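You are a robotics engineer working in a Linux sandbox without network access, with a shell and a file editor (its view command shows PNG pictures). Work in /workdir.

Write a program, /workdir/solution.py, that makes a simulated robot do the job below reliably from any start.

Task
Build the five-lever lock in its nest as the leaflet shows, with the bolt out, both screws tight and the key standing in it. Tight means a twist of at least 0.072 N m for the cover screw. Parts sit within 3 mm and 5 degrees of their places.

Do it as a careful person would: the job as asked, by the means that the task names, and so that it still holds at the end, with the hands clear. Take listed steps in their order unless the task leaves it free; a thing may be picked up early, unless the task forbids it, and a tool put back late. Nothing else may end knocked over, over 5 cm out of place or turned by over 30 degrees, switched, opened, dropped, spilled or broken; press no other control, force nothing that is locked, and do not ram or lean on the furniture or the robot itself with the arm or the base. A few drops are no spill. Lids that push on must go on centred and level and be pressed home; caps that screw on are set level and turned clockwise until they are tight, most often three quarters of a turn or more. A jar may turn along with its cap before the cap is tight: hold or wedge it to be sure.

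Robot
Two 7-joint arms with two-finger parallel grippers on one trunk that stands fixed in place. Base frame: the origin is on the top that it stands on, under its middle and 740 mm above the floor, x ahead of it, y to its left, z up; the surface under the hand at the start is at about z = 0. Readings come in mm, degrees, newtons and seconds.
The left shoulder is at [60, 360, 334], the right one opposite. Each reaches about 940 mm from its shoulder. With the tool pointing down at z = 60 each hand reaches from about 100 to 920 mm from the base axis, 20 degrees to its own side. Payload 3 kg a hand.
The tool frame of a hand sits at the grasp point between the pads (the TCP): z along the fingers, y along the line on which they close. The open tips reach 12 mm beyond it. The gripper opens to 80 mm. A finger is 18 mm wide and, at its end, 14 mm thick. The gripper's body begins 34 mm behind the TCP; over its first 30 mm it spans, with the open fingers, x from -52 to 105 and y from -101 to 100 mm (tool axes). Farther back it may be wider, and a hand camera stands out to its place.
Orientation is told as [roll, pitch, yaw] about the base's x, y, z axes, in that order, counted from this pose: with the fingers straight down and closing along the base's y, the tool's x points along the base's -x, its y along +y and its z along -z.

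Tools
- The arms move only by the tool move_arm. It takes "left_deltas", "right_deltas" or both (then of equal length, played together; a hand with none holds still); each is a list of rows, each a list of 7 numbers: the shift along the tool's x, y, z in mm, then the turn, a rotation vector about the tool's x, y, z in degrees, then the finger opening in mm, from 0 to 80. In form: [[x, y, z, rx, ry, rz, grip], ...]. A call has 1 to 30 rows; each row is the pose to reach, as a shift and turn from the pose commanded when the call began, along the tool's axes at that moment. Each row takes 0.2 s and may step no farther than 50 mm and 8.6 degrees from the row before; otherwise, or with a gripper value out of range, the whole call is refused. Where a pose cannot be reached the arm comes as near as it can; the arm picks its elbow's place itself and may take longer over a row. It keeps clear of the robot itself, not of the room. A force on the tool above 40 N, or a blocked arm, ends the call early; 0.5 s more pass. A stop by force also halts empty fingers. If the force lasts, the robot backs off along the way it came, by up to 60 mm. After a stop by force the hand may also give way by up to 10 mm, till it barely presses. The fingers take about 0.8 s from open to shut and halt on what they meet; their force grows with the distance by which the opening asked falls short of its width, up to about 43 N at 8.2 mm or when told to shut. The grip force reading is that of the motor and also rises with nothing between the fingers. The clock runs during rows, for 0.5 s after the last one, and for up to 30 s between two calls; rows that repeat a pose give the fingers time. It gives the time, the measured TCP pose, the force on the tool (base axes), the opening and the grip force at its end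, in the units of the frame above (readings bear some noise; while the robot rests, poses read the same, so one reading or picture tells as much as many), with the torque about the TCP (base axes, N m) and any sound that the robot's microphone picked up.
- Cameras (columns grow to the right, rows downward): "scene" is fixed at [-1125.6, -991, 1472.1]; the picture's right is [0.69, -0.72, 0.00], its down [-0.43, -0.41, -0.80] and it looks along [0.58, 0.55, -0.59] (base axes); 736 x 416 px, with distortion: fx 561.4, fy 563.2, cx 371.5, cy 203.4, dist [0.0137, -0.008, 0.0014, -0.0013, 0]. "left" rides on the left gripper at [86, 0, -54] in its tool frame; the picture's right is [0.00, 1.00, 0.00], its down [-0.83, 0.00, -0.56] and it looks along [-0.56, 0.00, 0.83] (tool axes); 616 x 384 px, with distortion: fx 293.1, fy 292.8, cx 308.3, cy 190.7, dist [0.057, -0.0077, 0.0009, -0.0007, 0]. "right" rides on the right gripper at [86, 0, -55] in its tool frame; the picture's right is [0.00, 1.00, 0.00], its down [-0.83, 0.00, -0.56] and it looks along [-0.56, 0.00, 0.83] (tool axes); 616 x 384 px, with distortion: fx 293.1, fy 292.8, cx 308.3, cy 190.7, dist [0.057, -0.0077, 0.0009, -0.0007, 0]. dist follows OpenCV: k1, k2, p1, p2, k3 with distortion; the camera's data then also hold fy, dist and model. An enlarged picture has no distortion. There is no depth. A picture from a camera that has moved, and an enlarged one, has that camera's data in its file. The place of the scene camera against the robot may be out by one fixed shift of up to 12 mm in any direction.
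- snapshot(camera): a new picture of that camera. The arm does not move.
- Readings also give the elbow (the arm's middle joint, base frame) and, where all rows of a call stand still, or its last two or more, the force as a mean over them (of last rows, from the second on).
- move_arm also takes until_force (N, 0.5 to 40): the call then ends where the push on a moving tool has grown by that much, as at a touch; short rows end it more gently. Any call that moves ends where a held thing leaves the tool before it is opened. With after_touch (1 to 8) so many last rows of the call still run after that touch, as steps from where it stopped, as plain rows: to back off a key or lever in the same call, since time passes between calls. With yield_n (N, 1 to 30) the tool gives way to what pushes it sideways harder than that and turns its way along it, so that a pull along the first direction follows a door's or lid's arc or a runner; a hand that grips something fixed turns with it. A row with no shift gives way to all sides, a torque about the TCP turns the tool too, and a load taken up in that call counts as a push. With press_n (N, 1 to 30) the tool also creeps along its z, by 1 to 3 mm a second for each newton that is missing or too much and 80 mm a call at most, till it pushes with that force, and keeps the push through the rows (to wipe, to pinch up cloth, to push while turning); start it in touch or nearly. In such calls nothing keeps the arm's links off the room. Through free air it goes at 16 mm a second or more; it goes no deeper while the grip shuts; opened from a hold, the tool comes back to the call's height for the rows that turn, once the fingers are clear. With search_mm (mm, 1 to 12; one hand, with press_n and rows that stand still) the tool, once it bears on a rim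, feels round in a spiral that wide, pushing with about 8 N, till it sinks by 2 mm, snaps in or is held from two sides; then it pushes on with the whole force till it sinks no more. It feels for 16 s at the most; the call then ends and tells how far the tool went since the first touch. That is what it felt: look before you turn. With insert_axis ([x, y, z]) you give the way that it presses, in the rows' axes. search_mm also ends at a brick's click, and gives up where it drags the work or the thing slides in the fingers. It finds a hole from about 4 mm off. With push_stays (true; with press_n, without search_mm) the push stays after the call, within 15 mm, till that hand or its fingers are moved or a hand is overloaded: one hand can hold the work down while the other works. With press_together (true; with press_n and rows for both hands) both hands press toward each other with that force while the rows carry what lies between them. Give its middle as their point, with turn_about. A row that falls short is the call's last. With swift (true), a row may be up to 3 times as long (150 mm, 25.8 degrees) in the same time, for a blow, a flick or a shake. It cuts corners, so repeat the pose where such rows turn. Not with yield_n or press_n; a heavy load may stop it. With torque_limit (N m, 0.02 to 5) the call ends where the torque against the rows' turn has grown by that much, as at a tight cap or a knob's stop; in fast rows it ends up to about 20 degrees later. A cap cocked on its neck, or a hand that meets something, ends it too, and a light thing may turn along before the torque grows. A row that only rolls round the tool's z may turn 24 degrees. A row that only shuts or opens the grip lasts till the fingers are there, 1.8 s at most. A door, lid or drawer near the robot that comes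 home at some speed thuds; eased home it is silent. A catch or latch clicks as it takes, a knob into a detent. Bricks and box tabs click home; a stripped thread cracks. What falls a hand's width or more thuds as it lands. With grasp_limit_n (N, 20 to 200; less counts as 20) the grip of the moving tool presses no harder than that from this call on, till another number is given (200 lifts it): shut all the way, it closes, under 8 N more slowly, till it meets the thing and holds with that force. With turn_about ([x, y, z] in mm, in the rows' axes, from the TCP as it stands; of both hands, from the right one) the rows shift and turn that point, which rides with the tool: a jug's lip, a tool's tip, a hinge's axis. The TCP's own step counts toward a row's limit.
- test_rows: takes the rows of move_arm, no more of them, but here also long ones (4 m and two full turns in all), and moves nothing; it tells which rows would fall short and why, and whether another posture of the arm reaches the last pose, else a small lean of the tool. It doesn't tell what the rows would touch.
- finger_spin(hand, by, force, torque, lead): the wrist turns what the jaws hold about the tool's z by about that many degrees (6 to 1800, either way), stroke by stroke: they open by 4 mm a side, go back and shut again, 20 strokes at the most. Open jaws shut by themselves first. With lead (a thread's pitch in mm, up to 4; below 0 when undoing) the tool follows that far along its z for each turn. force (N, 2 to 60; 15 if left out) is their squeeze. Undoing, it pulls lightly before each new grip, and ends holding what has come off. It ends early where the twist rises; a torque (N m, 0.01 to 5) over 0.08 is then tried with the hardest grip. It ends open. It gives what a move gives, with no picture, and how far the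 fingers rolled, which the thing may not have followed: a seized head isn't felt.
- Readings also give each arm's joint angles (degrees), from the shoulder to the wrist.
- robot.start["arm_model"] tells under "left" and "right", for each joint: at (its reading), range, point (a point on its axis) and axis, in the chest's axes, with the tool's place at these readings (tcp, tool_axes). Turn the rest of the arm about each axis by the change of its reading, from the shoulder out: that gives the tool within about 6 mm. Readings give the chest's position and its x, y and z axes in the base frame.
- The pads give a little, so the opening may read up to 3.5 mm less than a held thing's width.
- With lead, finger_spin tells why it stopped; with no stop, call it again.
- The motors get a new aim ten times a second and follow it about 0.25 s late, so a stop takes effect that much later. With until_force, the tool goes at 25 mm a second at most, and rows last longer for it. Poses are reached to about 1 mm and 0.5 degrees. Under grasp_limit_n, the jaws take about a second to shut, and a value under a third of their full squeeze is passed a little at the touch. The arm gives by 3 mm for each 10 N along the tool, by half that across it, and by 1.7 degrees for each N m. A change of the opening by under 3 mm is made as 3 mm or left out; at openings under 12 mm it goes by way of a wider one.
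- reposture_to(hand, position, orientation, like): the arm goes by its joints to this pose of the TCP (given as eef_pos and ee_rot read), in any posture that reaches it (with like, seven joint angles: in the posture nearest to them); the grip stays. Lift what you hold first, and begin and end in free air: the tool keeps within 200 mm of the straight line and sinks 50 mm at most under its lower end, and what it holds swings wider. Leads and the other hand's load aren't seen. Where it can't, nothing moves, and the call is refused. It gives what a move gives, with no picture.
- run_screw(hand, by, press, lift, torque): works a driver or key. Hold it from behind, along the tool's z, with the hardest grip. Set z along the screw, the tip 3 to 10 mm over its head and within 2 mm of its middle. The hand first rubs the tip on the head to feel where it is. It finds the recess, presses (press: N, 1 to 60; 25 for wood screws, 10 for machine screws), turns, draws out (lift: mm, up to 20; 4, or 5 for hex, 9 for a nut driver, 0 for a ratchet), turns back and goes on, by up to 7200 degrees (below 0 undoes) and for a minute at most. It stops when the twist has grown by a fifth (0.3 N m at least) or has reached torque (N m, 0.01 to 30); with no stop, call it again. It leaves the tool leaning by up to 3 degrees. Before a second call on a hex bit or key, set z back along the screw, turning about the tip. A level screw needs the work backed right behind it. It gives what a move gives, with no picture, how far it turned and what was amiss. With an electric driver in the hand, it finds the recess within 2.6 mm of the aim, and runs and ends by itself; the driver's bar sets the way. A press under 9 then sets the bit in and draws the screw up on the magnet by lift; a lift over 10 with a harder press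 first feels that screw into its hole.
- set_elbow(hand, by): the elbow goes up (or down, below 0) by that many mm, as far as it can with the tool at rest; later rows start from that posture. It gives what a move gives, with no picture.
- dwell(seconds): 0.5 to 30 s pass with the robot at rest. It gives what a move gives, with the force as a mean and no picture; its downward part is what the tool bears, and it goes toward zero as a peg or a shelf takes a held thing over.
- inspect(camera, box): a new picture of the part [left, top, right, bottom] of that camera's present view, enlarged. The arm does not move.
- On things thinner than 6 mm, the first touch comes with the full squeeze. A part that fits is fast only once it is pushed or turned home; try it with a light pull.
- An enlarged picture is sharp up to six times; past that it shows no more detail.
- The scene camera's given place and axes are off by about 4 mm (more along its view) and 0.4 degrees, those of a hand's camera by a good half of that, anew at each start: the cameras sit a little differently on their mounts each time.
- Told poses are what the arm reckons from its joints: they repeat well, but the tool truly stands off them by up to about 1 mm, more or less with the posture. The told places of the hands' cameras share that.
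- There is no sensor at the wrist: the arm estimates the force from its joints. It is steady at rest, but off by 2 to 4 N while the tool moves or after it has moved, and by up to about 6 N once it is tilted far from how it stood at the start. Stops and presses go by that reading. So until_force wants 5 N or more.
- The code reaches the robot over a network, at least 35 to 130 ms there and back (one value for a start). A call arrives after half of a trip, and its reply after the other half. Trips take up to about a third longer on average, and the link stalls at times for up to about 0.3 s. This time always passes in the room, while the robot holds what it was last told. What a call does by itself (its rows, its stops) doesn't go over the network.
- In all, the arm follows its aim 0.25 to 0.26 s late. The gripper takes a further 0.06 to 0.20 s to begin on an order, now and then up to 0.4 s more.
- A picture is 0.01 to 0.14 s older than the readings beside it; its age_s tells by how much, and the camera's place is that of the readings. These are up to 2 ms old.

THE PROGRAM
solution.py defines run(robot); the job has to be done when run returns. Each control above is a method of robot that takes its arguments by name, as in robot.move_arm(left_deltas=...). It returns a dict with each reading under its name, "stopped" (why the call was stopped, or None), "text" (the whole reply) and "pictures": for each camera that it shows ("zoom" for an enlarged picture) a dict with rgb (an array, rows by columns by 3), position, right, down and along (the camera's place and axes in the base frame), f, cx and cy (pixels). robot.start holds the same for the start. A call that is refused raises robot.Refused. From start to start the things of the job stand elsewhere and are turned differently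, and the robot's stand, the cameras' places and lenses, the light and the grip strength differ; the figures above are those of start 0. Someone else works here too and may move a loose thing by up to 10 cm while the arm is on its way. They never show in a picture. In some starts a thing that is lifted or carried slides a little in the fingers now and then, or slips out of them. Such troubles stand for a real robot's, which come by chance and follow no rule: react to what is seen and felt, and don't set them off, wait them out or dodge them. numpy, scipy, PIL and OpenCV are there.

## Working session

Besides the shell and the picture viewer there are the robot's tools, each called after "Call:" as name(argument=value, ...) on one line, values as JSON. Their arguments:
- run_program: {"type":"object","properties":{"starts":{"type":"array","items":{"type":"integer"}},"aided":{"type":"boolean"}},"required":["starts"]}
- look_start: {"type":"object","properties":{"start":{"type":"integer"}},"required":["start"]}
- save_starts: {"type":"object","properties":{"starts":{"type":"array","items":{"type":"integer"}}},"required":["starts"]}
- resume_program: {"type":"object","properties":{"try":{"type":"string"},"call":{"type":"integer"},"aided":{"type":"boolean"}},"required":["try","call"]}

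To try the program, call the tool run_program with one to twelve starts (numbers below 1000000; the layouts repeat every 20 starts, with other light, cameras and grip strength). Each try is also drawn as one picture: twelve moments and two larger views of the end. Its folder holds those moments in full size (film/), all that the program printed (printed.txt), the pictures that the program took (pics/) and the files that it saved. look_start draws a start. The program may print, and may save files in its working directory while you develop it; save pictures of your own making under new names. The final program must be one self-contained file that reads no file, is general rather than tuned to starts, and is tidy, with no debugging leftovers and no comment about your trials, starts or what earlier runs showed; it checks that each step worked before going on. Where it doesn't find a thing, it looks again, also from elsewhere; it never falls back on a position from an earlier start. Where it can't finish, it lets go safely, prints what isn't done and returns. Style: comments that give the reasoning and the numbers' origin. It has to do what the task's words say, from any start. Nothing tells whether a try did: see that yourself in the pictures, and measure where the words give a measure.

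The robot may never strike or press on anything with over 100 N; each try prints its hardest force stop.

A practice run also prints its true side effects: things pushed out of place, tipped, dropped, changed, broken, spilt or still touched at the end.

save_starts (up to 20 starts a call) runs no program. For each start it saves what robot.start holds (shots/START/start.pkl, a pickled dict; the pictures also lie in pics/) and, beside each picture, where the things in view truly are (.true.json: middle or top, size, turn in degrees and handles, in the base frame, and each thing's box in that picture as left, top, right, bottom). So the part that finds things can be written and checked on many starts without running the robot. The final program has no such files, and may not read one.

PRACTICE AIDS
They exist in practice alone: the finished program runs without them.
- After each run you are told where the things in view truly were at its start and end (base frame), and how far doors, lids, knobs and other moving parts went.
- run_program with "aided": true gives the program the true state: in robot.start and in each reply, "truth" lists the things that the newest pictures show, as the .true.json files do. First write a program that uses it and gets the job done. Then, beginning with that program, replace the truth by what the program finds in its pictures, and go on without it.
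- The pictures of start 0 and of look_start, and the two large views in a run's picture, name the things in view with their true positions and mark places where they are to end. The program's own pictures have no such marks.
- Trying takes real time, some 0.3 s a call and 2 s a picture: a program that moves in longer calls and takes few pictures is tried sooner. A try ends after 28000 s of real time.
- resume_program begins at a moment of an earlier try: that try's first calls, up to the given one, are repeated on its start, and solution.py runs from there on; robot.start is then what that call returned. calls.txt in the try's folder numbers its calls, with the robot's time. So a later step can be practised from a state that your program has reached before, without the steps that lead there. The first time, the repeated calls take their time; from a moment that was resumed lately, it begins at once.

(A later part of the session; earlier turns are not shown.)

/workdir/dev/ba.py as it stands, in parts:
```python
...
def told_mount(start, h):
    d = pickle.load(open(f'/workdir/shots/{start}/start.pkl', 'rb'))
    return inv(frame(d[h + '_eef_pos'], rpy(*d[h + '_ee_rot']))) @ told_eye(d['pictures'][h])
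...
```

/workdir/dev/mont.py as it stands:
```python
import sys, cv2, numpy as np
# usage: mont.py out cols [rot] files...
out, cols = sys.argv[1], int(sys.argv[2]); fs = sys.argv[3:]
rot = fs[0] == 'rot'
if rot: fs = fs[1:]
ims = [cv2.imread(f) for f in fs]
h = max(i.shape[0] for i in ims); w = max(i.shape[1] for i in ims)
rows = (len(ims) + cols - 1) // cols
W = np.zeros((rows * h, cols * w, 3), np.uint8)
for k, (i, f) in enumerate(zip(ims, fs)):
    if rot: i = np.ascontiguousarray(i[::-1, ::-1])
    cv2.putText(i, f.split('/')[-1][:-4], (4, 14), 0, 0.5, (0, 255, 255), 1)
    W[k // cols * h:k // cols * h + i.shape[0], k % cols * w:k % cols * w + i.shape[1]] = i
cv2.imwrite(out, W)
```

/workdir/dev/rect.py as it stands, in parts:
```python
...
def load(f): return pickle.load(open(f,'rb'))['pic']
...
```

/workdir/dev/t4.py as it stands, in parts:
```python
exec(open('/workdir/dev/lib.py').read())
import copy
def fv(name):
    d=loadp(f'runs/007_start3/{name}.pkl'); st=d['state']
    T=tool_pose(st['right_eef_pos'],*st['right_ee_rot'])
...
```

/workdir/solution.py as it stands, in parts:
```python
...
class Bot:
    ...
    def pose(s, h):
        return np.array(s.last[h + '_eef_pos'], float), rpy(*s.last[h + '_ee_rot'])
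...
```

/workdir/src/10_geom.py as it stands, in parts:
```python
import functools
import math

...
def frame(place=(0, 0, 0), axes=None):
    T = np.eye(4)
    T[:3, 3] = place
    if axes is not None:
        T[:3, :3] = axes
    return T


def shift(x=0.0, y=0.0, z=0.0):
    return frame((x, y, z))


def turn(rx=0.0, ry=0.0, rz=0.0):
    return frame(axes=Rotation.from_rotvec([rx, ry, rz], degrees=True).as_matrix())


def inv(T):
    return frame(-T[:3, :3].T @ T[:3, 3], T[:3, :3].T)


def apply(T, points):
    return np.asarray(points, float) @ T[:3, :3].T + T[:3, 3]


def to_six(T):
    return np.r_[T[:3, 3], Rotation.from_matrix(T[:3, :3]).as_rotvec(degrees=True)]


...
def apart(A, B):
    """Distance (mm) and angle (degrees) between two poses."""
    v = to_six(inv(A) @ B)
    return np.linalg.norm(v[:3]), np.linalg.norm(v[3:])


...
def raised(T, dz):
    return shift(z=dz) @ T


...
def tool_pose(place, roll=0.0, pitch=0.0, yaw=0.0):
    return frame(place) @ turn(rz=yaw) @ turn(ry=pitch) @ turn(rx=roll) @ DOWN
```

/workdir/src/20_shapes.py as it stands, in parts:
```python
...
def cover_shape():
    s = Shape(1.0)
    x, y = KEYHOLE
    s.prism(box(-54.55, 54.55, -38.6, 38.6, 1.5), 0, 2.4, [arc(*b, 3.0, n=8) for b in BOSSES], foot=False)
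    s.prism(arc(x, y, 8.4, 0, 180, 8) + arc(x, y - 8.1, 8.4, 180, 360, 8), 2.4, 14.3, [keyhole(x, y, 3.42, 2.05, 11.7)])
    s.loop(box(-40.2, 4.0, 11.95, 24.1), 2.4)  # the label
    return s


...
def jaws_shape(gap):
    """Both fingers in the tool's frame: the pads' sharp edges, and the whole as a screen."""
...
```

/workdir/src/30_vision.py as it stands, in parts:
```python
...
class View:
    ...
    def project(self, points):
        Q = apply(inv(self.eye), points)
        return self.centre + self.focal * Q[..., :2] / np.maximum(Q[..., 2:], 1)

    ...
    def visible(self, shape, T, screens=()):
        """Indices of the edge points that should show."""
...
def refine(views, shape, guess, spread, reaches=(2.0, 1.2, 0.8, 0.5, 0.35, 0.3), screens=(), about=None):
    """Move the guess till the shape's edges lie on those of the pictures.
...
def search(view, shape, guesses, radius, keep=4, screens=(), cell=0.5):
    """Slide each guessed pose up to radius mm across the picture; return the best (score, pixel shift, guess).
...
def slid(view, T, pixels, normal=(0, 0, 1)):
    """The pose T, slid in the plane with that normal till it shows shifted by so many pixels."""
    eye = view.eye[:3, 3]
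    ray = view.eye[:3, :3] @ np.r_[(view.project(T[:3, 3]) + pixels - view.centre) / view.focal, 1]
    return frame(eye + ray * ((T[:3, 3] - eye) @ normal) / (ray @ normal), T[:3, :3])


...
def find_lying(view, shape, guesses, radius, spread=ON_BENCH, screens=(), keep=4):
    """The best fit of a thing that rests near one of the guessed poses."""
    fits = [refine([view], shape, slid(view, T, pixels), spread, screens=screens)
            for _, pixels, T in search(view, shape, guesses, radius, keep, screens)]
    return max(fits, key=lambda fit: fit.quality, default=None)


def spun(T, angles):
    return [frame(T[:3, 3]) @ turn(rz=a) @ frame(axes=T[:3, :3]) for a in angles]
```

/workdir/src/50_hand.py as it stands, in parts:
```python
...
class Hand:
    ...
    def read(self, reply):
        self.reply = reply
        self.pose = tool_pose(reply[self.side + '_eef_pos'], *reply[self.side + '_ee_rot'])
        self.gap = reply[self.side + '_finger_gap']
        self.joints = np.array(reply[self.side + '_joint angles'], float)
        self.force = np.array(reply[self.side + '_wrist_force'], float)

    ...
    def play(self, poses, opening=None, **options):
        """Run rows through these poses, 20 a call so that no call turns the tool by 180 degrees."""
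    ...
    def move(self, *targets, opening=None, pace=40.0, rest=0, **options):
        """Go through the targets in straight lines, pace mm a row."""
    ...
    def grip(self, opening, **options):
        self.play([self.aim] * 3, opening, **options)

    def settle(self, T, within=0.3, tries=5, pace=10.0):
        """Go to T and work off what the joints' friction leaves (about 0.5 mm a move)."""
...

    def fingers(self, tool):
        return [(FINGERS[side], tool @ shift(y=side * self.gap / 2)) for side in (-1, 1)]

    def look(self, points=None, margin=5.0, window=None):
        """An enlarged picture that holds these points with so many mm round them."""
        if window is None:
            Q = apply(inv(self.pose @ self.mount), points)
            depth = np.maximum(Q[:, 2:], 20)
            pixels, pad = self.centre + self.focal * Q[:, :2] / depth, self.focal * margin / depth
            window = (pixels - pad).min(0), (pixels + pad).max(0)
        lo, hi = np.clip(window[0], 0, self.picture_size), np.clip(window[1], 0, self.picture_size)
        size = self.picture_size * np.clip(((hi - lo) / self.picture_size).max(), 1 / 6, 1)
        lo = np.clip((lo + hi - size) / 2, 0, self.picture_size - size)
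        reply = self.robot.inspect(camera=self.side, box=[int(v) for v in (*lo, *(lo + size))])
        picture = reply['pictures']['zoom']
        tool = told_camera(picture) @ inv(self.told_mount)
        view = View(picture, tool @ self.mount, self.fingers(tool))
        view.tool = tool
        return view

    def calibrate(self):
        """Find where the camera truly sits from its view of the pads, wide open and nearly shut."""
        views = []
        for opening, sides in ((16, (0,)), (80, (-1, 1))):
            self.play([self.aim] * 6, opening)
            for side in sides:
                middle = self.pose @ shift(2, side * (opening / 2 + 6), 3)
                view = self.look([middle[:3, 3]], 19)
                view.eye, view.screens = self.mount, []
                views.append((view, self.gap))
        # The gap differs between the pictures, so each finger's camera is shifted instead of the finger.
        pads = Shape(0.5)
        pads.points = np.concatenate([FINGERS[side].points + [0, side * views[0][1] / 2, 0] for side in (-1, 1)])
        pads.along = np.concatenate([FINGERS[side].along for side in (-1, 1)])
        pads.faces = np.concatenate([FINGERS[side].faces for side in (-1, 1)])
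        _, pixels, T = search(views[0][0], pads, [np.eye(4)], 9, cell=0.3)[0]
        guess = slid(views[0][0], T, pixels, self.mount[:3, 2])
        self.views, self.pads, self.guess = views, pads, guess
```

View /tmp/a.png

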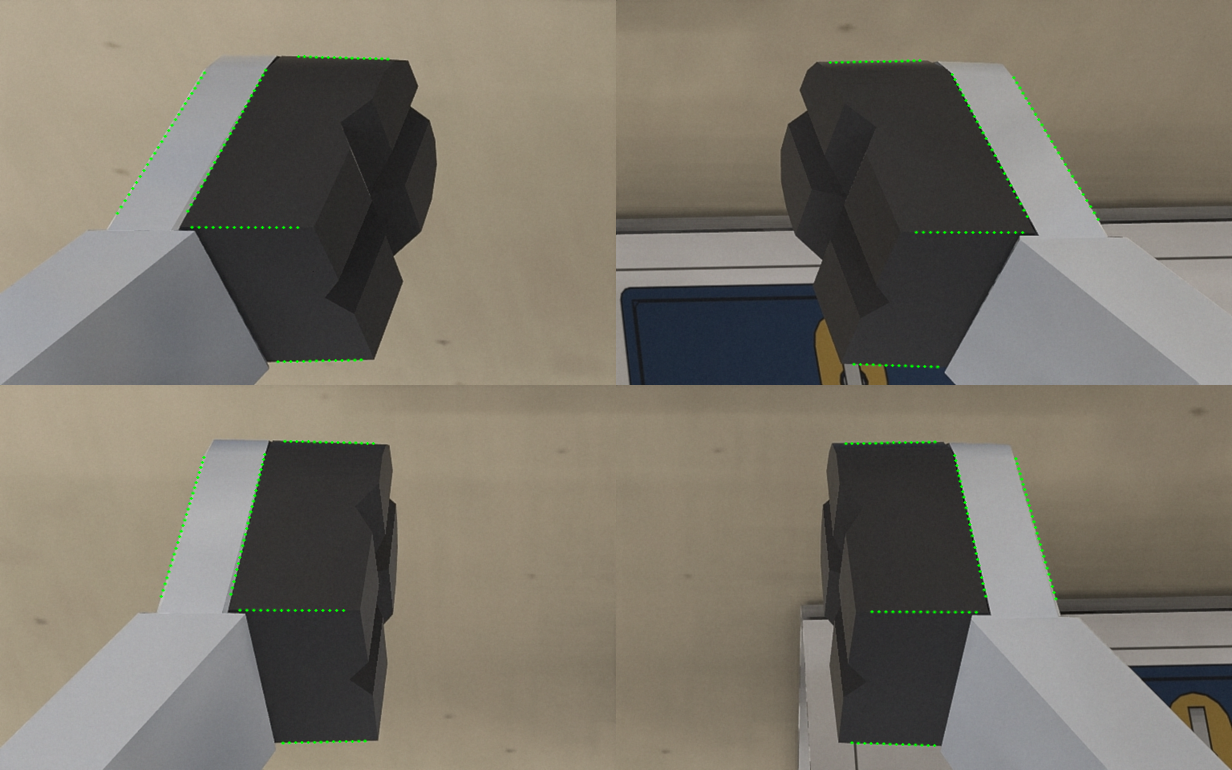

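```bash
cd /workdir; export OPENBLAS_NUM_THREADS=1
python3 - <<'E'
s=open('src/50_hand.py').read()
a=s.index('    def fingers(self, tool)'); b=s.index('    def look(')
s=s[:a]+s[b:]
s=s.replace("self.fingers(tool))","[(jaws_shape(self.gap), tool)])")
a=s.index('    def calibrate')
s=s[:a]+'''    def calibrate(self):
        """Find where the camera truly sits (up to 4 mm and 0.3 degrees off) from its view of the open pads."""
        views = [self.look([apply(self.pose, (2, side * 46, 3))], 21) for side in (-1, 1)]
        pads = copy.copy(jaws_shape(self.gap))
        pads.solids = []
        for view in views:
            view.eye, view.screens = self.told_mount, []
        pixels = np.mean([search(view, pads, [np.eye(4)], 8, cell=0.3)[0][1] for view in views], 0)
        fit = refine(views, pads, slid(views[0], np.eye(4), pixels, self.told_mount[:3, 2]),
                     (3, 3, 3, 0.25, 0.25, 0.25), (2.5, 1.5, 1.0, 0.6, 0.4, 0.3, 0.2), about=frame(self.told_mount[:3, 3]))
        self.mount = inv(fit.pose) @ self.told_mount
        return fit.quality > 0.6
'''
open('src/50_hand.py','w').write(s)
s=open('src/10_geom.py').read()
s=s.replace("import functools\n","import copy\nimport functools\n",1)
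open('src/10_geom.py','w').write(s)
E
cat > dev/devkit.py <<'E'

# ---- development helpers (never part of the final program)
import pickle, os, time
np.set_printoptions(precision=2, suppress=True, linewidth=170)
_n = [0]
def overlay(view, items, S=1):
    im = cv2.resize(view.rgb[..., ::-1], None, fx=S, fy=S, interpolation=cv2.INTER_CUBIC)
    for it in items:
        shape, T = it[:2]; col = it[2] if len(it) > 2 else (0, 255, 0)
        k = view.visible(shape, T, it[3] if len(it) > 3 else ())
        for u, v in view.project(apply(T, shape.points[k])):
            cv2.circle(im, (int(round(((u + .5) * S - .5) * 16)), int(round(((v + .5) * S - .5) * 16))), 11, col, -1, cv2.LINE_AA, 4)
    return im
def keep(view, name, items=()):
    _n[0] += 1
    name = '%03d_%s' % (_n[0], name)
    cv2.imwrite(name + '.png', overlay(view, items))
    pickle.dump(dict(pic=dict(rgb=view.rgb, f=view.focal, cx=view.centre[0], cy=view.centre[1]), eye=view.eye, tool=view.tool, gap=view.gap,
                     poses=[it[1] for it in items]), open(name + '.pkl', 'wb'))
def extra(r):
    return [l for l in r['text'].split('\n') if not l.startswith(('left_', 'right_', 'chest', 'time_s'))]
def show(h, tag):
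    print(tag, 't', h.reply['time_s'], 'pos', h.pose[:3, 3], 'miss', h.pose[:3, 3] - h.aim[:3, 3], 'ang %.2f' % apart(h.pose, h.aim)[1], 'F', h.force, 'gap', h.gap, h.reply[h.side + '_grasp_force'], 'q', h.joints.round().astype(int), h.reply['stopped'], extra(h.reply))
def save_state(name, **kw):
    os.makedirs('/workdir/dev/state', exist_ok=True)
    pickle.dump(kw, open('/workdir/dev/state/' + name + '.pkl', 'wb'))
def load_state(name):
    return pickle.load(open('/workdir/dev/state/' + name + '.pkl', 'rb'))
def freeze(h):
    return {k: v for k, v in h.__dict__.items() if k != 'robot'}
def thaw(robot, d):
    h = Hand.__new__(Hand); h.__dict__.update(d); h.robot = robot
    return h
E
sed -i 's/        view.tool = tool/        view.tool, view.gap = tool, self.gap/' src/50_hand.py
cat > dev/mk.sh <<'E'
#!/bin/bash
cd /workdir; cat src/[1-5]*.py dev/devkit.py "$@" > solution.py; python3 -m py_compile solution.py
E
chmod +x dev/mk.sh
cat > dev/xlib.py <<'E'

PAD = np.array([(-8.8, -5.7), (-8.8, 8.4), (-6.9, 11.3), (0, 12), (6.9, 11.3), (8.8, 8.4), (8.8, -5.7)])
def grasp(x, y, floor, top, yaw, pitch=0.0):
    """Tool pose whose pads reach down to floor, with their part under top centred on (x, y)."""
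    T = tool_pose((0, 0, 0), pitch=pitch)
    g = np.mgrid[-8.8:8.8:23j, -5.7:11.5:23j].reshape(2, -1).T
    P = apply(T, np.c_[g[:, 0], 0 * g[:, 0], g[:, 1]])
    low = apply(T, np.c_[PAD[:, 0], 0 * PAD[:, 0], PAD[:, 1]])[:, 2].min()
    mid = P[P[:, 2] - low < top - floor, 0].mean()
    return shift(x, y, floor - low) @ turn(rz=yaw) @ shift(x=-mid) @ T

def over(h, T, z=140, **kw):
    a = raised(h.aim, max(0, z - h.aim[2, 3])); b = raised(T, max(0, z - T[2, 3]))
    ok = h.move(a, b, T, **kw)
    if not ok: show(h, 'OVER FAILED')
    return ok

def spot(h, shape, T, radius=10, angles=(0,), screens=(), name=None, spread=ON_BENCH, margin=None):
    view = h.look(apply(T, shape.points), radius if margin is None else margin)
    fit = find_lying(view, shape, spun(T, angles), radius, screens=screens, spread=spread)
    print(' spot', name, to_six(fit.pose), 'q %.2f n %d' % (fit.quality, fit.count))
    keep(view, name, [(shape, fit.pose)])
    return fit.pose

def in_hand(h, shape, held, name, spread=(1, 1, 1, 2, 2, 2), about=None):
    view = h.look(apply(h.pose @ held, shape.points), 5)
    fit = refine([view], shape, view.tool @ held, spread, about=view.tool if about is None else view.tool @ about)
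    new = inv(view.tool) @ fit.pose
    print(' held', name, 'change (tool axes)', to_six(new @ inv(held)), 'q %.2f n %d' % (fit.quality, fit.count))
    keep(view, name, [(shape, fit.pose)])
    return new
E
cat > dev/e2.py <<'E'

def run(robot):
    R = Hand(robot, 'right'); L = Hand(robot, 'left')
    for h in (L, R):
        print(h.calibrate(), to_six(inv(h.told_mount) @ h.mount), h.mount[:3, 3])
    case = shift(303, 98, 0) @ turn(rz=-90)
    over(R, tool_pose((350, 98, 110)))
    case = spot(R, OPEN_CASE, case, 8, name='case')
    cover = shift(172, -69, 0) @ turn(rz=-131)
    G = grasp(1, -23, 3.6, 14.3, 90)
    over(R, raised(cover @ G, 45), opening=40); show(R, 'hover')
    cover = spot(R, COVER, cover, 10, (-3, 0, 3), name='cover')
    R.settle(raised(cover @ G, 18)); show(R, 'hover2')
    cover = spot(R, COVER, cover, 3, name='cover')
    R.settle(cover @ G); show(R, 'down')
    R.grip(0); show(R, 'grip')
    held = inv(R.pose) @ cover
    held = in_hand(R, COVER, held, 'gripped')
    R.move(raised(R.aim, 40), pace=15); show(R, 'up')
    held = in_hand(R, COVER, held, 'lifted')
    goal = case @ shift(z=BOSS_TOP)
    over(R, raised(goal @ inv(held), 12), z=100); show(R, 'above')
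    for i in range(3):
        view = R.look(apply(case, CLOSED_CASE.points), 5)
        c = refine([view], COVER, view.tool @ held, (1, 1, 1, 1, 1, 1), about=view.tool)
        f = refine([view], CLOSED_CASE, case, ON_BENCH, screens=[(COVER, c.pose)])
        keep(view, 'align', [(COVER, c.pose), (CLOSED_CASE, f.pose, (0, 0, 255), [(COVER, c.pose)])])
        case = f.pose; held = inv(view.tool) @ c.pose
        print('rel', to_six(inv(case) @ c.pose), 'case', to_six(case), c.quality, f.quality, f.count)
        goal = case @ shift(z=BOSS_TOP)
        R.settle(raised(goal @ inv(held), 5), within=0.2); show(R, 'settled')
    R.move(raised(R.aim, -7), pace=1.5, until_force=8); show(R, 'in')
    view = R.look(apply(case, CLOSED_CASE.points), 5)
    c = refine([view], COVER, view.tool @ held, (1, 1, 1, 1, 1, 1), about=view.tool)
    print('rel', to_six(inv(case) @ c.pose))
    keep(view, 'in', [(COVER, c.pose)])
    R.grip(35); R.move(raised(R.aim, 40)); show(R, 'free')
    view = R.look(apply(case, CLOSED_CASE.points), 5)
    c = refine([view], COVER, goal, (1, 1, 1, 1, 1, 1))
    f = refine([view], CLOSED_CASE, case, ON_BENCH, screens=[(COVER, c.pose)])
    print('rel', to_six(inv(f.pose) @ c.pose)); keep(view, 'done', [])
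    save_state('cover3', R=freeze(R), L=freeze(L), case=case)
E
dev/mk.sh dev/xlib.py dev/e2.py
```

```text
(no output)
```

Call:
run_program(starts=[3])

```text
start 3: the program ran to its end; ended at 34 s after 44 calls; force stops 0; side effects: none; picture: runs/009_start3/film.png
truly, at the start (base frame, mm): deadbolt middle [382.0, -194.0, 9.0], turned -128.0 degrees; red-dot lever middle [310.0, 298.0, 13.0], turned 2.0 degrees; green-dot lever middle [310.0, 468.0, 13.0], turned -3.0 degrees; white-dot lever middle [310.0, 241.0, 13.0], turned 1.0 degrees; blue-dot lever middle [310.0, 413.0, 13.0], turned -1.0 degrees; black-dot lever middle [310.0, 354.0, 13.0], turned 3.0 degrees; keyhole curtain middle [323.0, -31.0, 9.0], turned -118.0 degrees; lock cover middle [172.0, -69.0, 7.0], turned -131.0 degrees; lever key middle [266.0, -273.0, 41.0], turned -90.0 degrees; cover screw middle [205.0, 99.0, 4.0], turned -148.0 degrees; cover screw middle [292.0, -64.0, 4.0], turned 162.0 degrees; leaflet middle [536.0, 337.0, 133.0], turned -87.0 degrees; yellow screwdriver middle [577.0, -5.0, 15.0], turned -90.0 degrees; stock carton middle [650.0, -340.0, 45.0], turned -95.0 degrees; lock case middle [303.0, 98.0, 20.0], turned -90.0 degrees
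truly, at the end (base frame, mm): deadbolt middle [382.0, -194.0, 9.0], turned -128.0 degrees; red-dot lever middle [310.0, 298.0, 13.0], turned 2.0 degrees; green-dot lever middle [310.0, 468.0, 13.0], turned -3.0 degrees; white-dot lever middle [310.0, 241.0, 13.0], turned 1.0 degrees; blue-dot lever middle [310.0, 413.0, 13.0], turned -1.0 degrees; black-dot lever middle [310.0, 354.0, 13.0], turned 3.0 degrees; keyhole curtain middle [323.0, -31.0, 9.0], turned -118.0 degrees; lock cover middle [305.0, 98.0, 39.0], turned -90.0 degrees; cover screw middle [205.0, 99.0, 4.0], turned -148.0 degrees; cover screw middle [292.0, -64.0, 4.0], turned 162.0 degrees; lock case middle [303.0, 98.0, 20.0], turned -90.0 degrees; leaflet middle [536.0, 337.0, 133.0], turned -87.0 degrees; yellow screwdriver middle [577.0, -5.0, 15.0], turned -90.0 degrees
[-1.9  0.1  3.1] gap 16.7 29.3 q [ 74  17   1 166   6  -3 110] None ["right joints allow a turn about the tool's z of: [40.0, -360.0]"]
 held gripped change (tool axes) [ 0.14  0.59 -0.3  -0.01  0.06  0.09] q 0.90 n 467
up t 15.5 pos [153.7 -54.4  55.7] miss [-0.02 -1.09  0.07] ang 0.11 F [-0.7  1.6 -2. ] gap 16.7 29.7 q [ 91   7 -14 168  16   6 104] None ["right joints allow a turn about the tool's z of: [50.0, -360.0]"]
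 held lifted change (tool axes) [-0.17  0.01 -0.    0.    0.04 -0.01] q 0.90 n 467
above t 18.3 pos [279.7  96.   57.2] miss [ 0.27 -0.86  0.04] ang 0.21 F [-1.4 -0.7 -1.1] gap 16.7 28.9 q [ 72  24  -7 135   7  22  60] None ["right joints allow a turn about the tool's z of: [90.0, -320.0]"]
rel [ 1.04 -0.02 41.82 -0.02 -0.25  0.12] case [303.18  98.08   0.14  -0.04   0.03 -90.18] 0.91159916 0.9170507 207
settled t 20.7 pos [279.5  97.3  50.3] miss [-0.32 -0.19  0.16] ang 0.27 F [-1.2 -0.3  1.7] gap 16.7 28.8 q [ 72  25  -7 135   7  21  60] None ["right joints allow a turn about the tool's z of: [90.0, -320.0]"]
rel [-0.21 -1.29 35.65 -0.44 -0.26  0.11] case [303.11  97.88   0.17  -0.1    0.08 -90.18] 0.727644 0.9159886 190
settled t 25.3 pos [280.9  96.5  48.9] miss [-0.16 -0.67 -0.02] ang 0.18 F [-1.8  1.  -1.7] gap 16.7 28.7 q [ 72  25  -7 135   7  20  60] None ["right joints allow a turn about the tool's z of: [90.0, -320.0]"]
rel [ 0.43 -1.04 35.32 -0.09  0.05  0.15] case [303.07  97.8    0.19  -0.15   0.09 -90.32] 0.7214778 0.8808955 191
settled t 30.0 pos [281.6  96.7  48.6] miss [ 0.14 -0.95  0.28] ang 0.20 F [-1.1  0.1 -1.1] gap 16.7 28.8 q [ 72  25  -7 135   7  20  60] None ["right joints allow a turn about the tool's z of: [90.0, -320.0]"]
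in t 31.4 pos [281.6  97.   46. ] miss [0. 0. 0.] ang 0.00 F [-0.5  0.6  1.8] gap 16.7 28.8 q [ 72  26  -7 134   7  20  60] stopped in row 4 (right hand): the force on the tool changed by as much as was asked; the commanded pose now lies on the row's line, as far along as the tool got ["right joints allow a turn about the tool's z of: [90.0, -320.0]", "stopped in row 4 (right hand): the force on the tool changed by as much as was asked; the commanded pose now lies on the row's line, as far along as the tool got"]
rel [-0.09  0.71 31.24  0.68  0.02  0.11]
free t 33.6 pos [281.9  97.1  86.3] miss [0.3 0.1 0.3] ang 0.10 F [-1.8  0.4 -0.8] gap 34.7 0.1 q [ 73  19  -8 136   5  25  61] None ["right joints allow a turn about the tool's z of: [90.0, -310.0]"]
rel [-0.02 -0.53 30.94 -0.21  0.41  0.78]
```

```bash
cd /workdir; head -14 runs/009_start3/printed.txt | cut -c1-220; python3 dev/mont.py /tmp/a.png 2 runs/009_start3/00[1345]*.png runs/009_start3/00[789]*.png runs/009_start3/010*.png
```

```text
True [ 0.33 -1.97  0.03 -0.05  0.05  0.1 ] [ 87.11   0.24 -54.32]
True [ 0.49  1.31  0.75  0.    0.   -0.24] [ 84.59   0.69 -54.82]
 spot case [303.01  97.79   0.09   0.01  -0.03 -90.18] q 0.87 n 781
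hover t 6.5 pos [154.  -55.3  61. ] miss [ 0.01 -0.63  0.4 ] ang 0.32 F [-0.8  0.9  1.9] gap 40.0 0.0 q [ 69   5   3 169  -4   6 117] None ["right joints allow a turn about the tool's z of: [50.0, -360.0]"]
 spot cover [ 171.33  -69.39   -0.09   -0.02   -0.13 -131.5 ] q 0.96 n 594
hover2 t 7.9 pos [153.2 -55.   33.6] miss [-0.23 -0.13  0.13] ang 0.12 F [-0.7  0.2  1.7] gap 40.0 0.1 q [ 74  12  -1 168   0   0 114] None ["right joints allow a turn about the tool's z of: [50.0, -360.0]"]
 spot cover [ 171.5   -69.01    0.15   -0.07   -0.16 -131.5 ] q 0.91 n 528
down t 12.7 pos [153.1 -53.9  15.6] miss [-0.62 -0.59 -0.03] ang 0.11 F [-2.2 -0.1 -0.5] gap 40.0 0.0 q [ 74  17   1 166   6  -3 110] None ["right joints allow a turn about the tool's z of: [40.0, -360.0]"]
grip t 14.2 pos [153.6 -53.7  15.5] miss [-0.12 -0.39 -0.13] ang 0.11 F [-1.9  0.1  3.1] gap 16.7 29.3 q [ 74  17   1 166   6  -3 110] None ["right joints allow a turn about the tool's z of: [40.0, -360.0]"]
 held gripped change (tool axes) [ 0.14  0.59 -0.3  -0.01  0.06  0.09] q 0.90 n 467
up t 15.5 pos [153.7 -54.4  55.7] miss [-0.02 -1.09  0.07] ang 0.11 F [-0.7  1.6 -2. ] gap 16.7 29.7 q [ 91   7 -14 168  16   6 104] None ["right joints allow a turn about the tool's z of: [50.0, -360.0]"]
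 held lifted change (tool axes) [-0.17  0.01 -0.    0.    0.04 -0.01] q 0.90 n 467
above t 18.3 pos [279.7  96.   57.2] miss [ 0.27 -0.86  0.04] ang 0.21 F [-1.4 -0.7 -1.1] gap 16.7 28.9 q [ 72  24  -7 135   7  22  60] None ["right joints allow a turn about the tool's z of: [90.0, -320.0]"]
rel [ 1.04 -0.02 41.82 -0.02 -0.25  0.12] case [303.18  98.08   0.14  -0.04   0.03 -90.18] 0.91159916 0.9170507 207
```

View /tmp/a.png

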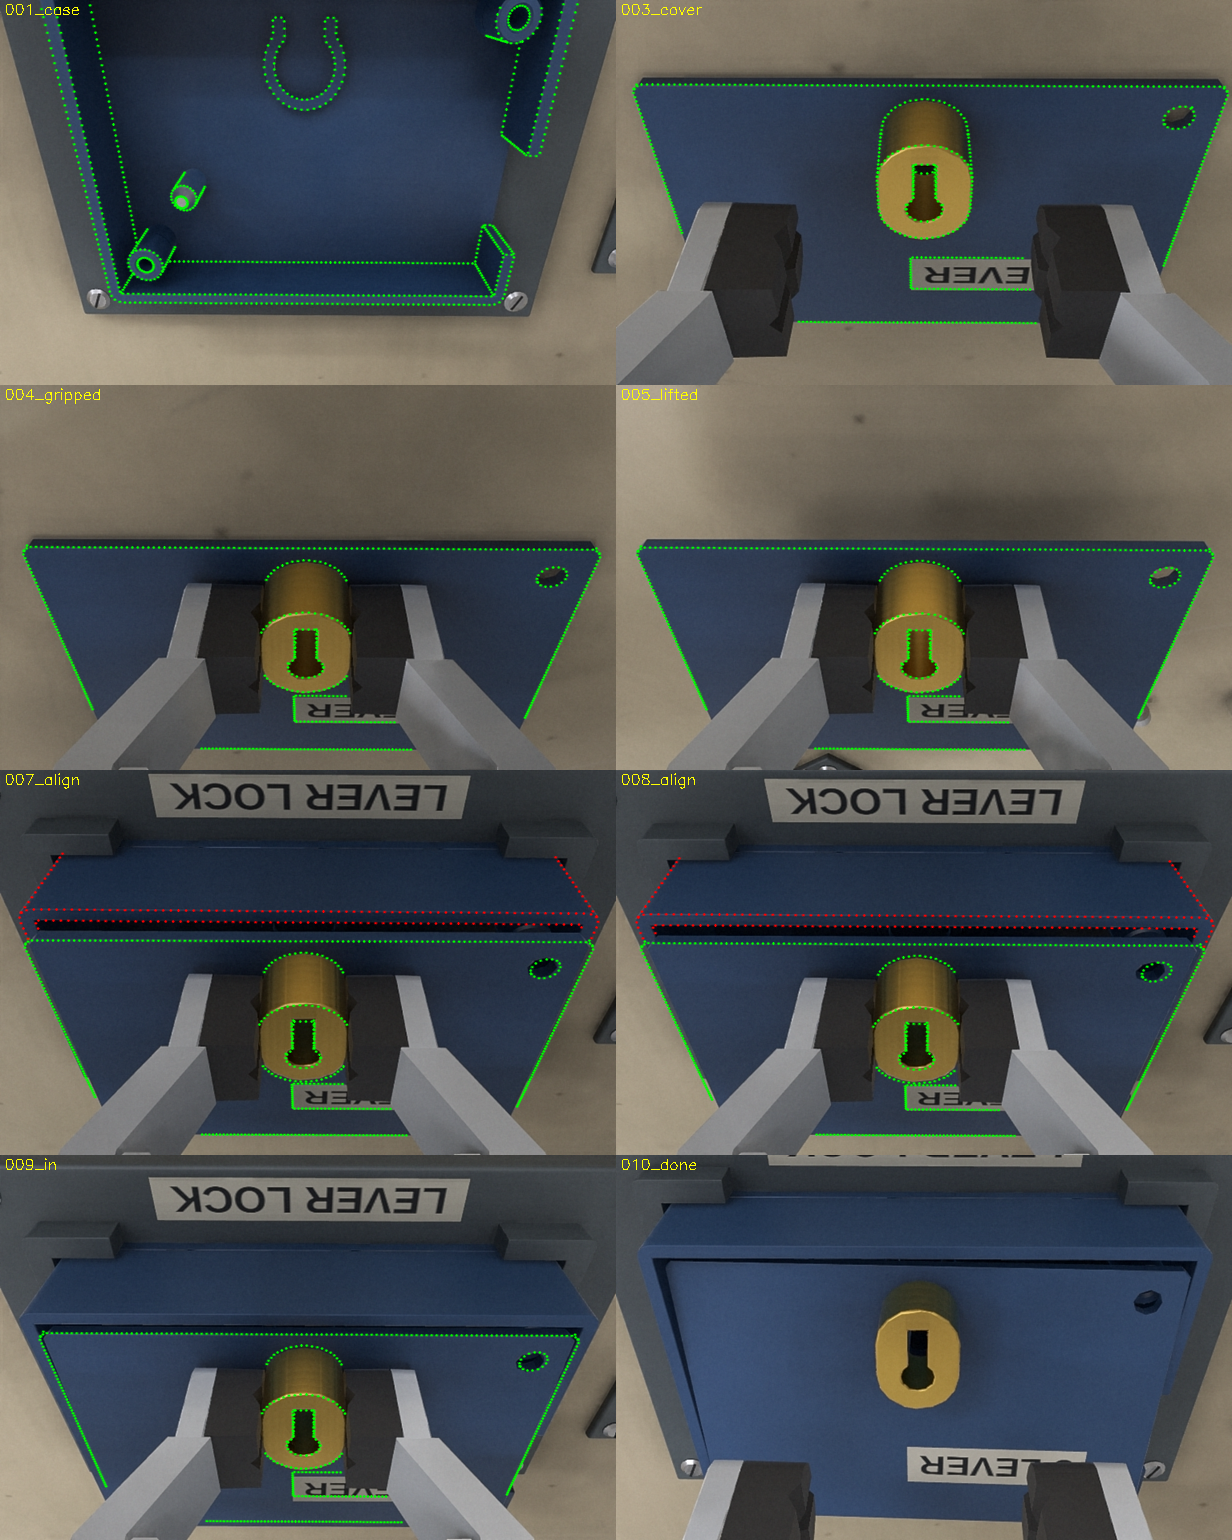

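```bash
cd /workdir; export OPENBLAS_NUM_THREADS=1
sed -i 's/\[arc(\*b, 3.0, n=8) for b in BOSSES\], foot=False)/[arc(*b, 3.0, n=8) for b in BOSSES])/' src/20_shapes.py
cat > dev/e3.py <<'E'

def run(robot):
    R = Hand(robot, 'right')
    T0 = tool_pose((280, 97, 90))
    over(R, T0)
    for ax in (1, 0):
        out = []
        for s in [0, .3, .6, .9, 1.2, 1.5, 1.8, 2.1, 2.1, 2.1, 1.8, 1.5, 1.2, .9, .6, .3, 0, 0, 0]:
            d = np.zeros(3); d[ax] = s
            R.move(shift(*d) @ T0); out.append((s, *(R.pose[:3, 3] - T0[:3, 3])))
        print(np.array(out).T)
    out = []
    for i in range(4):
        R.read(robot.dwell(seconds=2)); out.append(R.pose[:3, 3] - T0[:3, 3])
    print('dwell', np.array(out).T)
    # approach with a decaying wiggle
    rng = np.random.default_rng(0)
    for mode in ('plain', 'rest', 'spiral', 'down'):
        out = []
        for i in range(8):
            R.move(shift(*rng.uniform(-10, 10, 3)) @ T0)
            if mode == 'plain': R.move(T0)
            if mode == 'rest': R.move(T0, rest=8)
            if mode == 'spiral':
                R.play([shift(*(a * np.array([np.cos(k * 2.4), np.sin(k * 2.4), 0]))) @ T0 for k, a in enumerate(np.linspace(2.5, 0, 12))])
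            if mode == 'down': R.move(raised(T0, 8), T0, pace=1.5)
            out.append(R.pose[:3, 3] - T0[:3, 3])
        print(mode); print(np.array(out).T)
E
dev/mk.sh dev/xlib.py dev/e3.py
```

```text
(no output)
```

Call:
run_program(starts=[3])

```text
start 3: the program ran to its end; ended at 141 s after 108 calls; force stops 0; side effects: none; picture: runs/010_start3/film.png
truly, at the start (base frame, mm): deadbolt middle [382.0, -194.0, 9.0], turned -128.0 degrees; red-dot lever middle [310.0, 298.0, 13.0], turned 2.0 degrees; green-dot lever middle [310.0, 468.0, 13.0], turned -3.0 degrees; white-dot lever middle [310.0, 241.0, 13.0], turned 1.0 degrees; blue-dot lever middle [310.0, 413.0, 13.0], turned -1.0 degrees; black-dot lever middle [310.0, 354.0, 13.0], turned 3.0 degrees; keyhole curtain middle [323.0, -31.0, 9.0], turned -118.0 degrees; lock cover middle [172.0, -69.0, 7.0], turned -131.0 degrees; lever key middle [266.0, -273.0, 41.0], turned -90.0 degrees; cover screw middle [205.0, 99.0, 4.0], turned -148.0 degrees; cover screw middle [292.0, -64.0, 4.0], turned 162.0 degrees; leaflet middle [536.0, 337.0, 133.0], turned -87.0 degrees; yellow screwdriver middle [577.0, -5.0, 15.0], turned -90.0 degrees; stock carton middle [650.0, -340.0, 45.0], turned -95.0 degrees; lock case middle [303.0, 98.0, 20.0], turned -90.0 degrees
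truly, at the end (base frame, mm): deadbolt middle [382.0, -194.0, 9.0], turned -128.0 degrees; red-dot lever middle [310.0, 298.0, 13.0], turned 2.0 degrees; green-dot lever middle [310.0, 468.0, 13.0], turned -3.0 degrees; white-dot lever middle [310.0, 241.0, 13.0], turned 1.0 degrees; blue-dot lever middle [310.0, 413.0, 13.0], turned -1.0 degrees; black-dot lever middle [310.0, 354.0, 13.0], turned 3.0 degrees; keyhole curtain middle [323.0, -31.0, 9.0], turned -118.0 degrees; lock cover middle [172.0, -69.0, 7.0], turned -131.0 degrees; cover screw middle [205.0, 99.0, 4.0], turned -148.0 degrees; cover screw middle [292.0, -64.0, 4.0], turned 162.0 degrees; lock case middle [303.0, 98.0, 20.0], turned -90.0 degrees; leaflet middle [536.0, 337.0, 133.0], turned -87.0 degrees; yellow screwdriver middle [577.0, -5.0, 15.0], turned -90.0 degrees
[[ 0.   0.3  0.6  0.9  1.2  1.5  1.8  2.1  2.1  2.1  1.8  1.5  1.2  0.9  0.6  0.3  0.   0.   0. ]
 [ 0.5  0.5  0.5  0.   0.   0.   0.  -0.4 -0.4 -0.4 -0.5  0.1  0.1  0.1  0.3  0.3  0.3  0.3  0.3]
 [-0.1 -0.1 -0.1  0.8  0.7  0.8  0.8  1.8  1.7  1.7  1.7  0.9  1.   1.  -0.1 -0.1 -0.1 -0.1 -0.1]
 [ 0.4  0.4  0.4  0.2  0.1  0.1  0.1  0.3  0.3  0.3  0.3  0.4  0.4  0.4  0.1  0.1  0.1  0.1  0.1]]
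[[ 0.   0.3  0.6  0.9  1.2  1.5  1.8  2.1  2.1  2.1  1.8  1.5  1.2  0.9  0.6  0.3  0.   0.   0. ]
 [ 0.3  0.3  0.3  0.3  1.6  1.6  1.6  1.6  1.6  1.6  1.6  1.6  1.6  1.6  0.3  0.3  0.3  0.3  0.3]
 [-0.1 -0.1 -0.1 -0.1 -0.7 -0.7 -0.7 -0.7 -0.7 -0.7 -0.7 -0.7 -0.7 -0.7 -0.3 -0.3 -0.3 -0.3 -0.3]
 [ 0.1  0.1  0.1  0.1  0.1  0.1  0.1  0.1  0.1  0.1  0.1  0.1  0.1  0.1  0.1  0.   0.1  0.1  0.1]]
dwell [[ 0.3  0.3  0.3  0.3]
 [-0.3 -0.3 -0.3 -0.3]
 [ 0.1  0.1  0.1  0.1]]
plain
[[ 0.3 -0.4 -0.2 -0.2  0.2  0.1  0.2  0.4]
 [-0.5 -0.4 -0.2 -0.4 -0.4 -0.5 -0.6 -0.3]
 [-0.2  0.1  0.3  0.4  0.1  0.9 -0.3  0.1]]
rest
[[-0.1  0.6 -0.3  0.6 -0.1  0.1  0.4  0.1]
 [-0.8 -0.5 -0.3 -0.6 -0.2 -0.4 -1.  -0.8]
 [ 0.5  0.3 -0.3 -0.3  0.4  0.   0.3 -0.1]]
spiral
[[ 0.1 -0.2 -0.1  0.2 -0.2 -0.4 -0.4  0.1]
 [-0.3 -0.4 -0.2 -0.7 -0.7 -0.9 -0.8 -0.7]
 [ 0.1  0.4 -0.1 -0.1  0.4  0.3  0.2  0.3]]
down
[[ 0.4  0.2 -0.1  0.3  0.2 -0.3  0.   0. ]
 [-0.5 -0.6 -0.8 -0.4  0.  -0.6 -0.5  0.2]
 [ 0.2  0.6 -0.3 -0.3 -0.1  0.1  0.2  0.2]]
```

```bash
cd /workdir; export OPENBLAS_NUM_THREADS=1
cat > dev/e3.py <<'E'

def run(robot):
    R = Hand(robot, 'right')
    T0 = tool_pose((280, 97, 90))
    over(R, T0)
    rad = np.array([220, 457, 0.]); rad /= np.linalg.norm(rad); tan = np.array([-rad[1], rad[0], 0])
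    B = np.array([tan, rad, [0, 0, 1]])
    for ax in range(3):
        print('axis', ax)
        last = R.pose
        for s in np.r_[np.arange(0, 4, .125), np.arange(4, -.01, -.125)]:
            R.move(shift(*(s * B[ax])) @ T0)
            if np.linalg.norm(R.pose[:3, 3] - last[:3, 3]) > 0.19:
                print('%.2f' % s, B @ (R.pose[:3, 3] - T0[:3, 3]), R.reply['right_ee_rot'], R.joints); last = R.pose
E
dev/mk.sh dev/xlib.py dev/e3.py
```

```text
(no output)
```

Call:
run_program(starts=[3])

```text
start 3: the program ran to its end; ended at 150 s after 196 calls; force stops 0; side effects: none; picture: runs/011_start3/film.png
truly, at the start (base frame, mm): deadbolt middle [382.0, -194.0, 9.0], turned -128.0 degrees; red-dot lever middle [310.0, 298.0, 13.0], turned 2.0 degrees; green-dot lever middle [310.0, 468.0, 13.0], turned -3.0 degrees; white-dot lever middle [310.0, 241.0, 13.0], turned 1.0 degrees; blue-dot lever middle [310.0, 413.0, 13.0], turned -1.0 degrees; black-dot lever middle [310.0, 354.0, 13.0], turned 3.0 degrees; keyhole curtain middle [323.0, -31.0, 9.0], turned -118.0 degrees; lock cover middle [172.0, -69.0, 7.0], turned -131.0 degrees; lever key middle [266.0, -273.0, 41.0], turned -90.0 degrees; cover screw middle [205.0, 99.0, 4.0], turned -148.0 degrees; cover screw middle [292.0, -64.0, 4.0], turned 162.0 degrees; leaflet middle [536.0, 337.0, 133.0], turned -87.0 degrees; yellow screwdriver middle [577.0, -5.0, 15.0], turned -90.0 degrees; stock carton middle [650.0, -340.0, 45.0], turned -95.0 degrees; lock case middle [303.0, 98.0, 20.0], turned -90.0 degrees
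truly, at the end (base frame, mm): deadbolt middle [382.0, -194.0, 9.0], turned -128.0 degrees; red-dot lever middle [310.0, 298.0, 13.0], turned 2.0 degrees; green-dot lever middle [310.0, 468.0, 13.0], turned -3.0 degrees; white-dot lever middle [310.0, 241.0, 13.0], turned 1.0 degrees; blue-dot lever middle [310.0, 413.0, 13.0], turned -1.0 degrees; black-dot lever middle [310.0, 354.0, 13.0], turned 3.0 degrees; keyhole curtain middle [323.0, -31.0, 9.0], turned -118.0 degrees; lock cover middle [172.0, -69.0, 7.0], turned -131.0 degrees; cover screw middle [205.0, 99.0, 4.0], turned -148.0 degrees; cover screw middle [292.0, -64.0, 4.0], turned 162.0 degrees; lock case middle [303.0, 98.0, 20.0], turned -90.0 degrees; leaflet middle [536.0, 337.0, 133.0], turned -87.0 degrees; yellow screwdriver middle [577.0, -5.0, 15.0], turned -90.0 degrees
17.1 135.3 -12.9  26.5  73.8]
3.38 [3.71 0.32 0.2 ] [0.0, 0.0, 0.0] [ 46.1  19.5  17.1 135.5 -12.9  26.4  73.9]
4.00 [4.23 1.18 0.1 ] [0.0, 0.0, 0.0] [ 46.2  19.6  17.1 135.3 -12.9  26.5  73.9]
3.62 [ 3.39  0.36 -0.1 ] [0.0, 0.0, 0.0] [ 46.1  19.5  17.1 135.5 -12.9  26.4  73.8]
2.75 [2.99 0.45 0.1 ] [0.0, 0.0, 0.0] [ 46.   19.6  17.1 135.4 -12.8  26.4  73.7]
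2.12 [ 2.06 -0.33  0.2 ] [0.0, 0.0, 0.0] [ 46.   19.5  17.1 135.6 -12.8  26.3  73.7]
1.75 [ 1.29  0.6  -0.2 ] [0.0, 0.0, 0.0] [ 45.9  19.6  17.1 135.4 -12.8  26.4  73.6]
1.12 [ 0.67  0.01 -0.2 ] [0.0, 0.0, 0.0] [ 45.8  19.5  17.1 135.6 -12.8  26.3  73.5]
0.12 [-0.03 -0.98  0.  ] [0.0, 0.0, 0.0] [ 45.8  19.4  17.1 135.7 -12.8  26.2  73.4]
axis 1
0.25 [-0.71 -0.1  -0.1 ] [0.0, 0.0, 0.0] [ 45.7  19.5  17.  135.6 -12.8  26.3  73.3]
1.12 [-0.69  1.11 -0.1 ] [0.0, 0.0, 0.0] [ 45.8  19.6  17.  135.4 -12.8  26.4  73.3]
2.00 [-1.5   1.72 -0.1 ] [0.0, 0.0, 0.0] [ 45.7  19.7  17.  135.2 -12.8  26.5  73.2]
2.50 [-1.15  2.   -0.3 ] [0.0, 0.0, 0.0] [ 45.8  19.8  17.  135.1 -12.8  26.5  73.3]
3.12 [-1.92  2.7  -0.2 ] [0.0, 0.0, 0.0] [ 45.7  19.8  16.9 135.  -12.8  26.6  73.2]
3.75 [-1.08  3.74 -0.2 ] [0.0, 0.0, 0.0] [ 45.8  19.9  16.9 134.8 -12.9  26.6  73.3]
2.88 [-1.79  2.97 -0.1 ] [0.0, 0.0, 0.0] [ 45.7  19.8  16.9 135.  -12.8  26.5  73.2]
2.75 [-1.19  2.13 -0.3 ] [0.0, 0.0, 0.0] [ 45.8  19.8  17.  135.1 -12.8  26.5  73.3]
1.75 [-0.42  1.42 -0.3 ] [0.0, 0.0, 0.0] [ 45.8  19.7  17.  135.3 -12.8  26.4  73.4]
0.88 [-0.82  0.84 -0.1 ] [0.0, 0.0, 0.0] [ 45.7  19.6  17.  135.4 -12.8  26.4  73.3]
0.75 [-0.13 -0.05  0.1 ] [0.0, 0.0, 0.0] [ 45.8  19.5  17.  135.5 -12.8  26.4  73.4]
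axis 2
0.75 [-0.48 -0.54  0.5 ] [0.0, 0.0, 0.0] [ 45.7  19.4  17.1 135.6 -12.7  26.4  73.3]
1.25 [-0.53 -0.19  1.9 ] [0.0, 0.0, 0.0] [ 45.7  19.2  17.1 135.7 -12.6  26.5  73.2]
1.38 [-0.53 -0.19  1.7 ] [0.0, 0.0, 0.0] [ 45.7  19.2  17.1 135.6 -12.6  26.5  73.2]
2.50 [-0.44 -0.45  2.7 ] [0.0, 0.0, 0.0] [ 45.6  19.1  17.2 135.7 -12.5  26.6  73.1]
3.62 [-0.35 -0.27  3.5 ] [0.0, 0.0, 0.0] [ 45.6  18.9  17.3 135.7 -12.4  26.7  73.1]
3.75 [-0.22 -0.45  2.9 ] [0.0, 0.0, 0.0] [ 45.6  19.   17.2 135.7 -12.5  26.7  73.1]
2.62 [-0.48 -0.54  1.7 ] [0.0, 0.0, 0.0] [ 45.7  19.2  17.1 135.7 -12.6  26.5  73.2]
2.50 [-0.48 -0.54  1.9 ] [0.0, 0.0, 0.0] [ 45.7  19.2  17.2 135.7 -12.6  26.5  73.2]
1.25 [-0.53 -0.41  1.  ] [0.0, 0.0, 0.0] [ 45.7  19.3  17.1 135.6 -12.7  26.4  73.3]
0.00 [-0.44 -0.23 -0.1 ] [0.0, 0.0, 0.0] [ 45.8  19.5  17.  135.6 -12.8  26.3  73.3]
```

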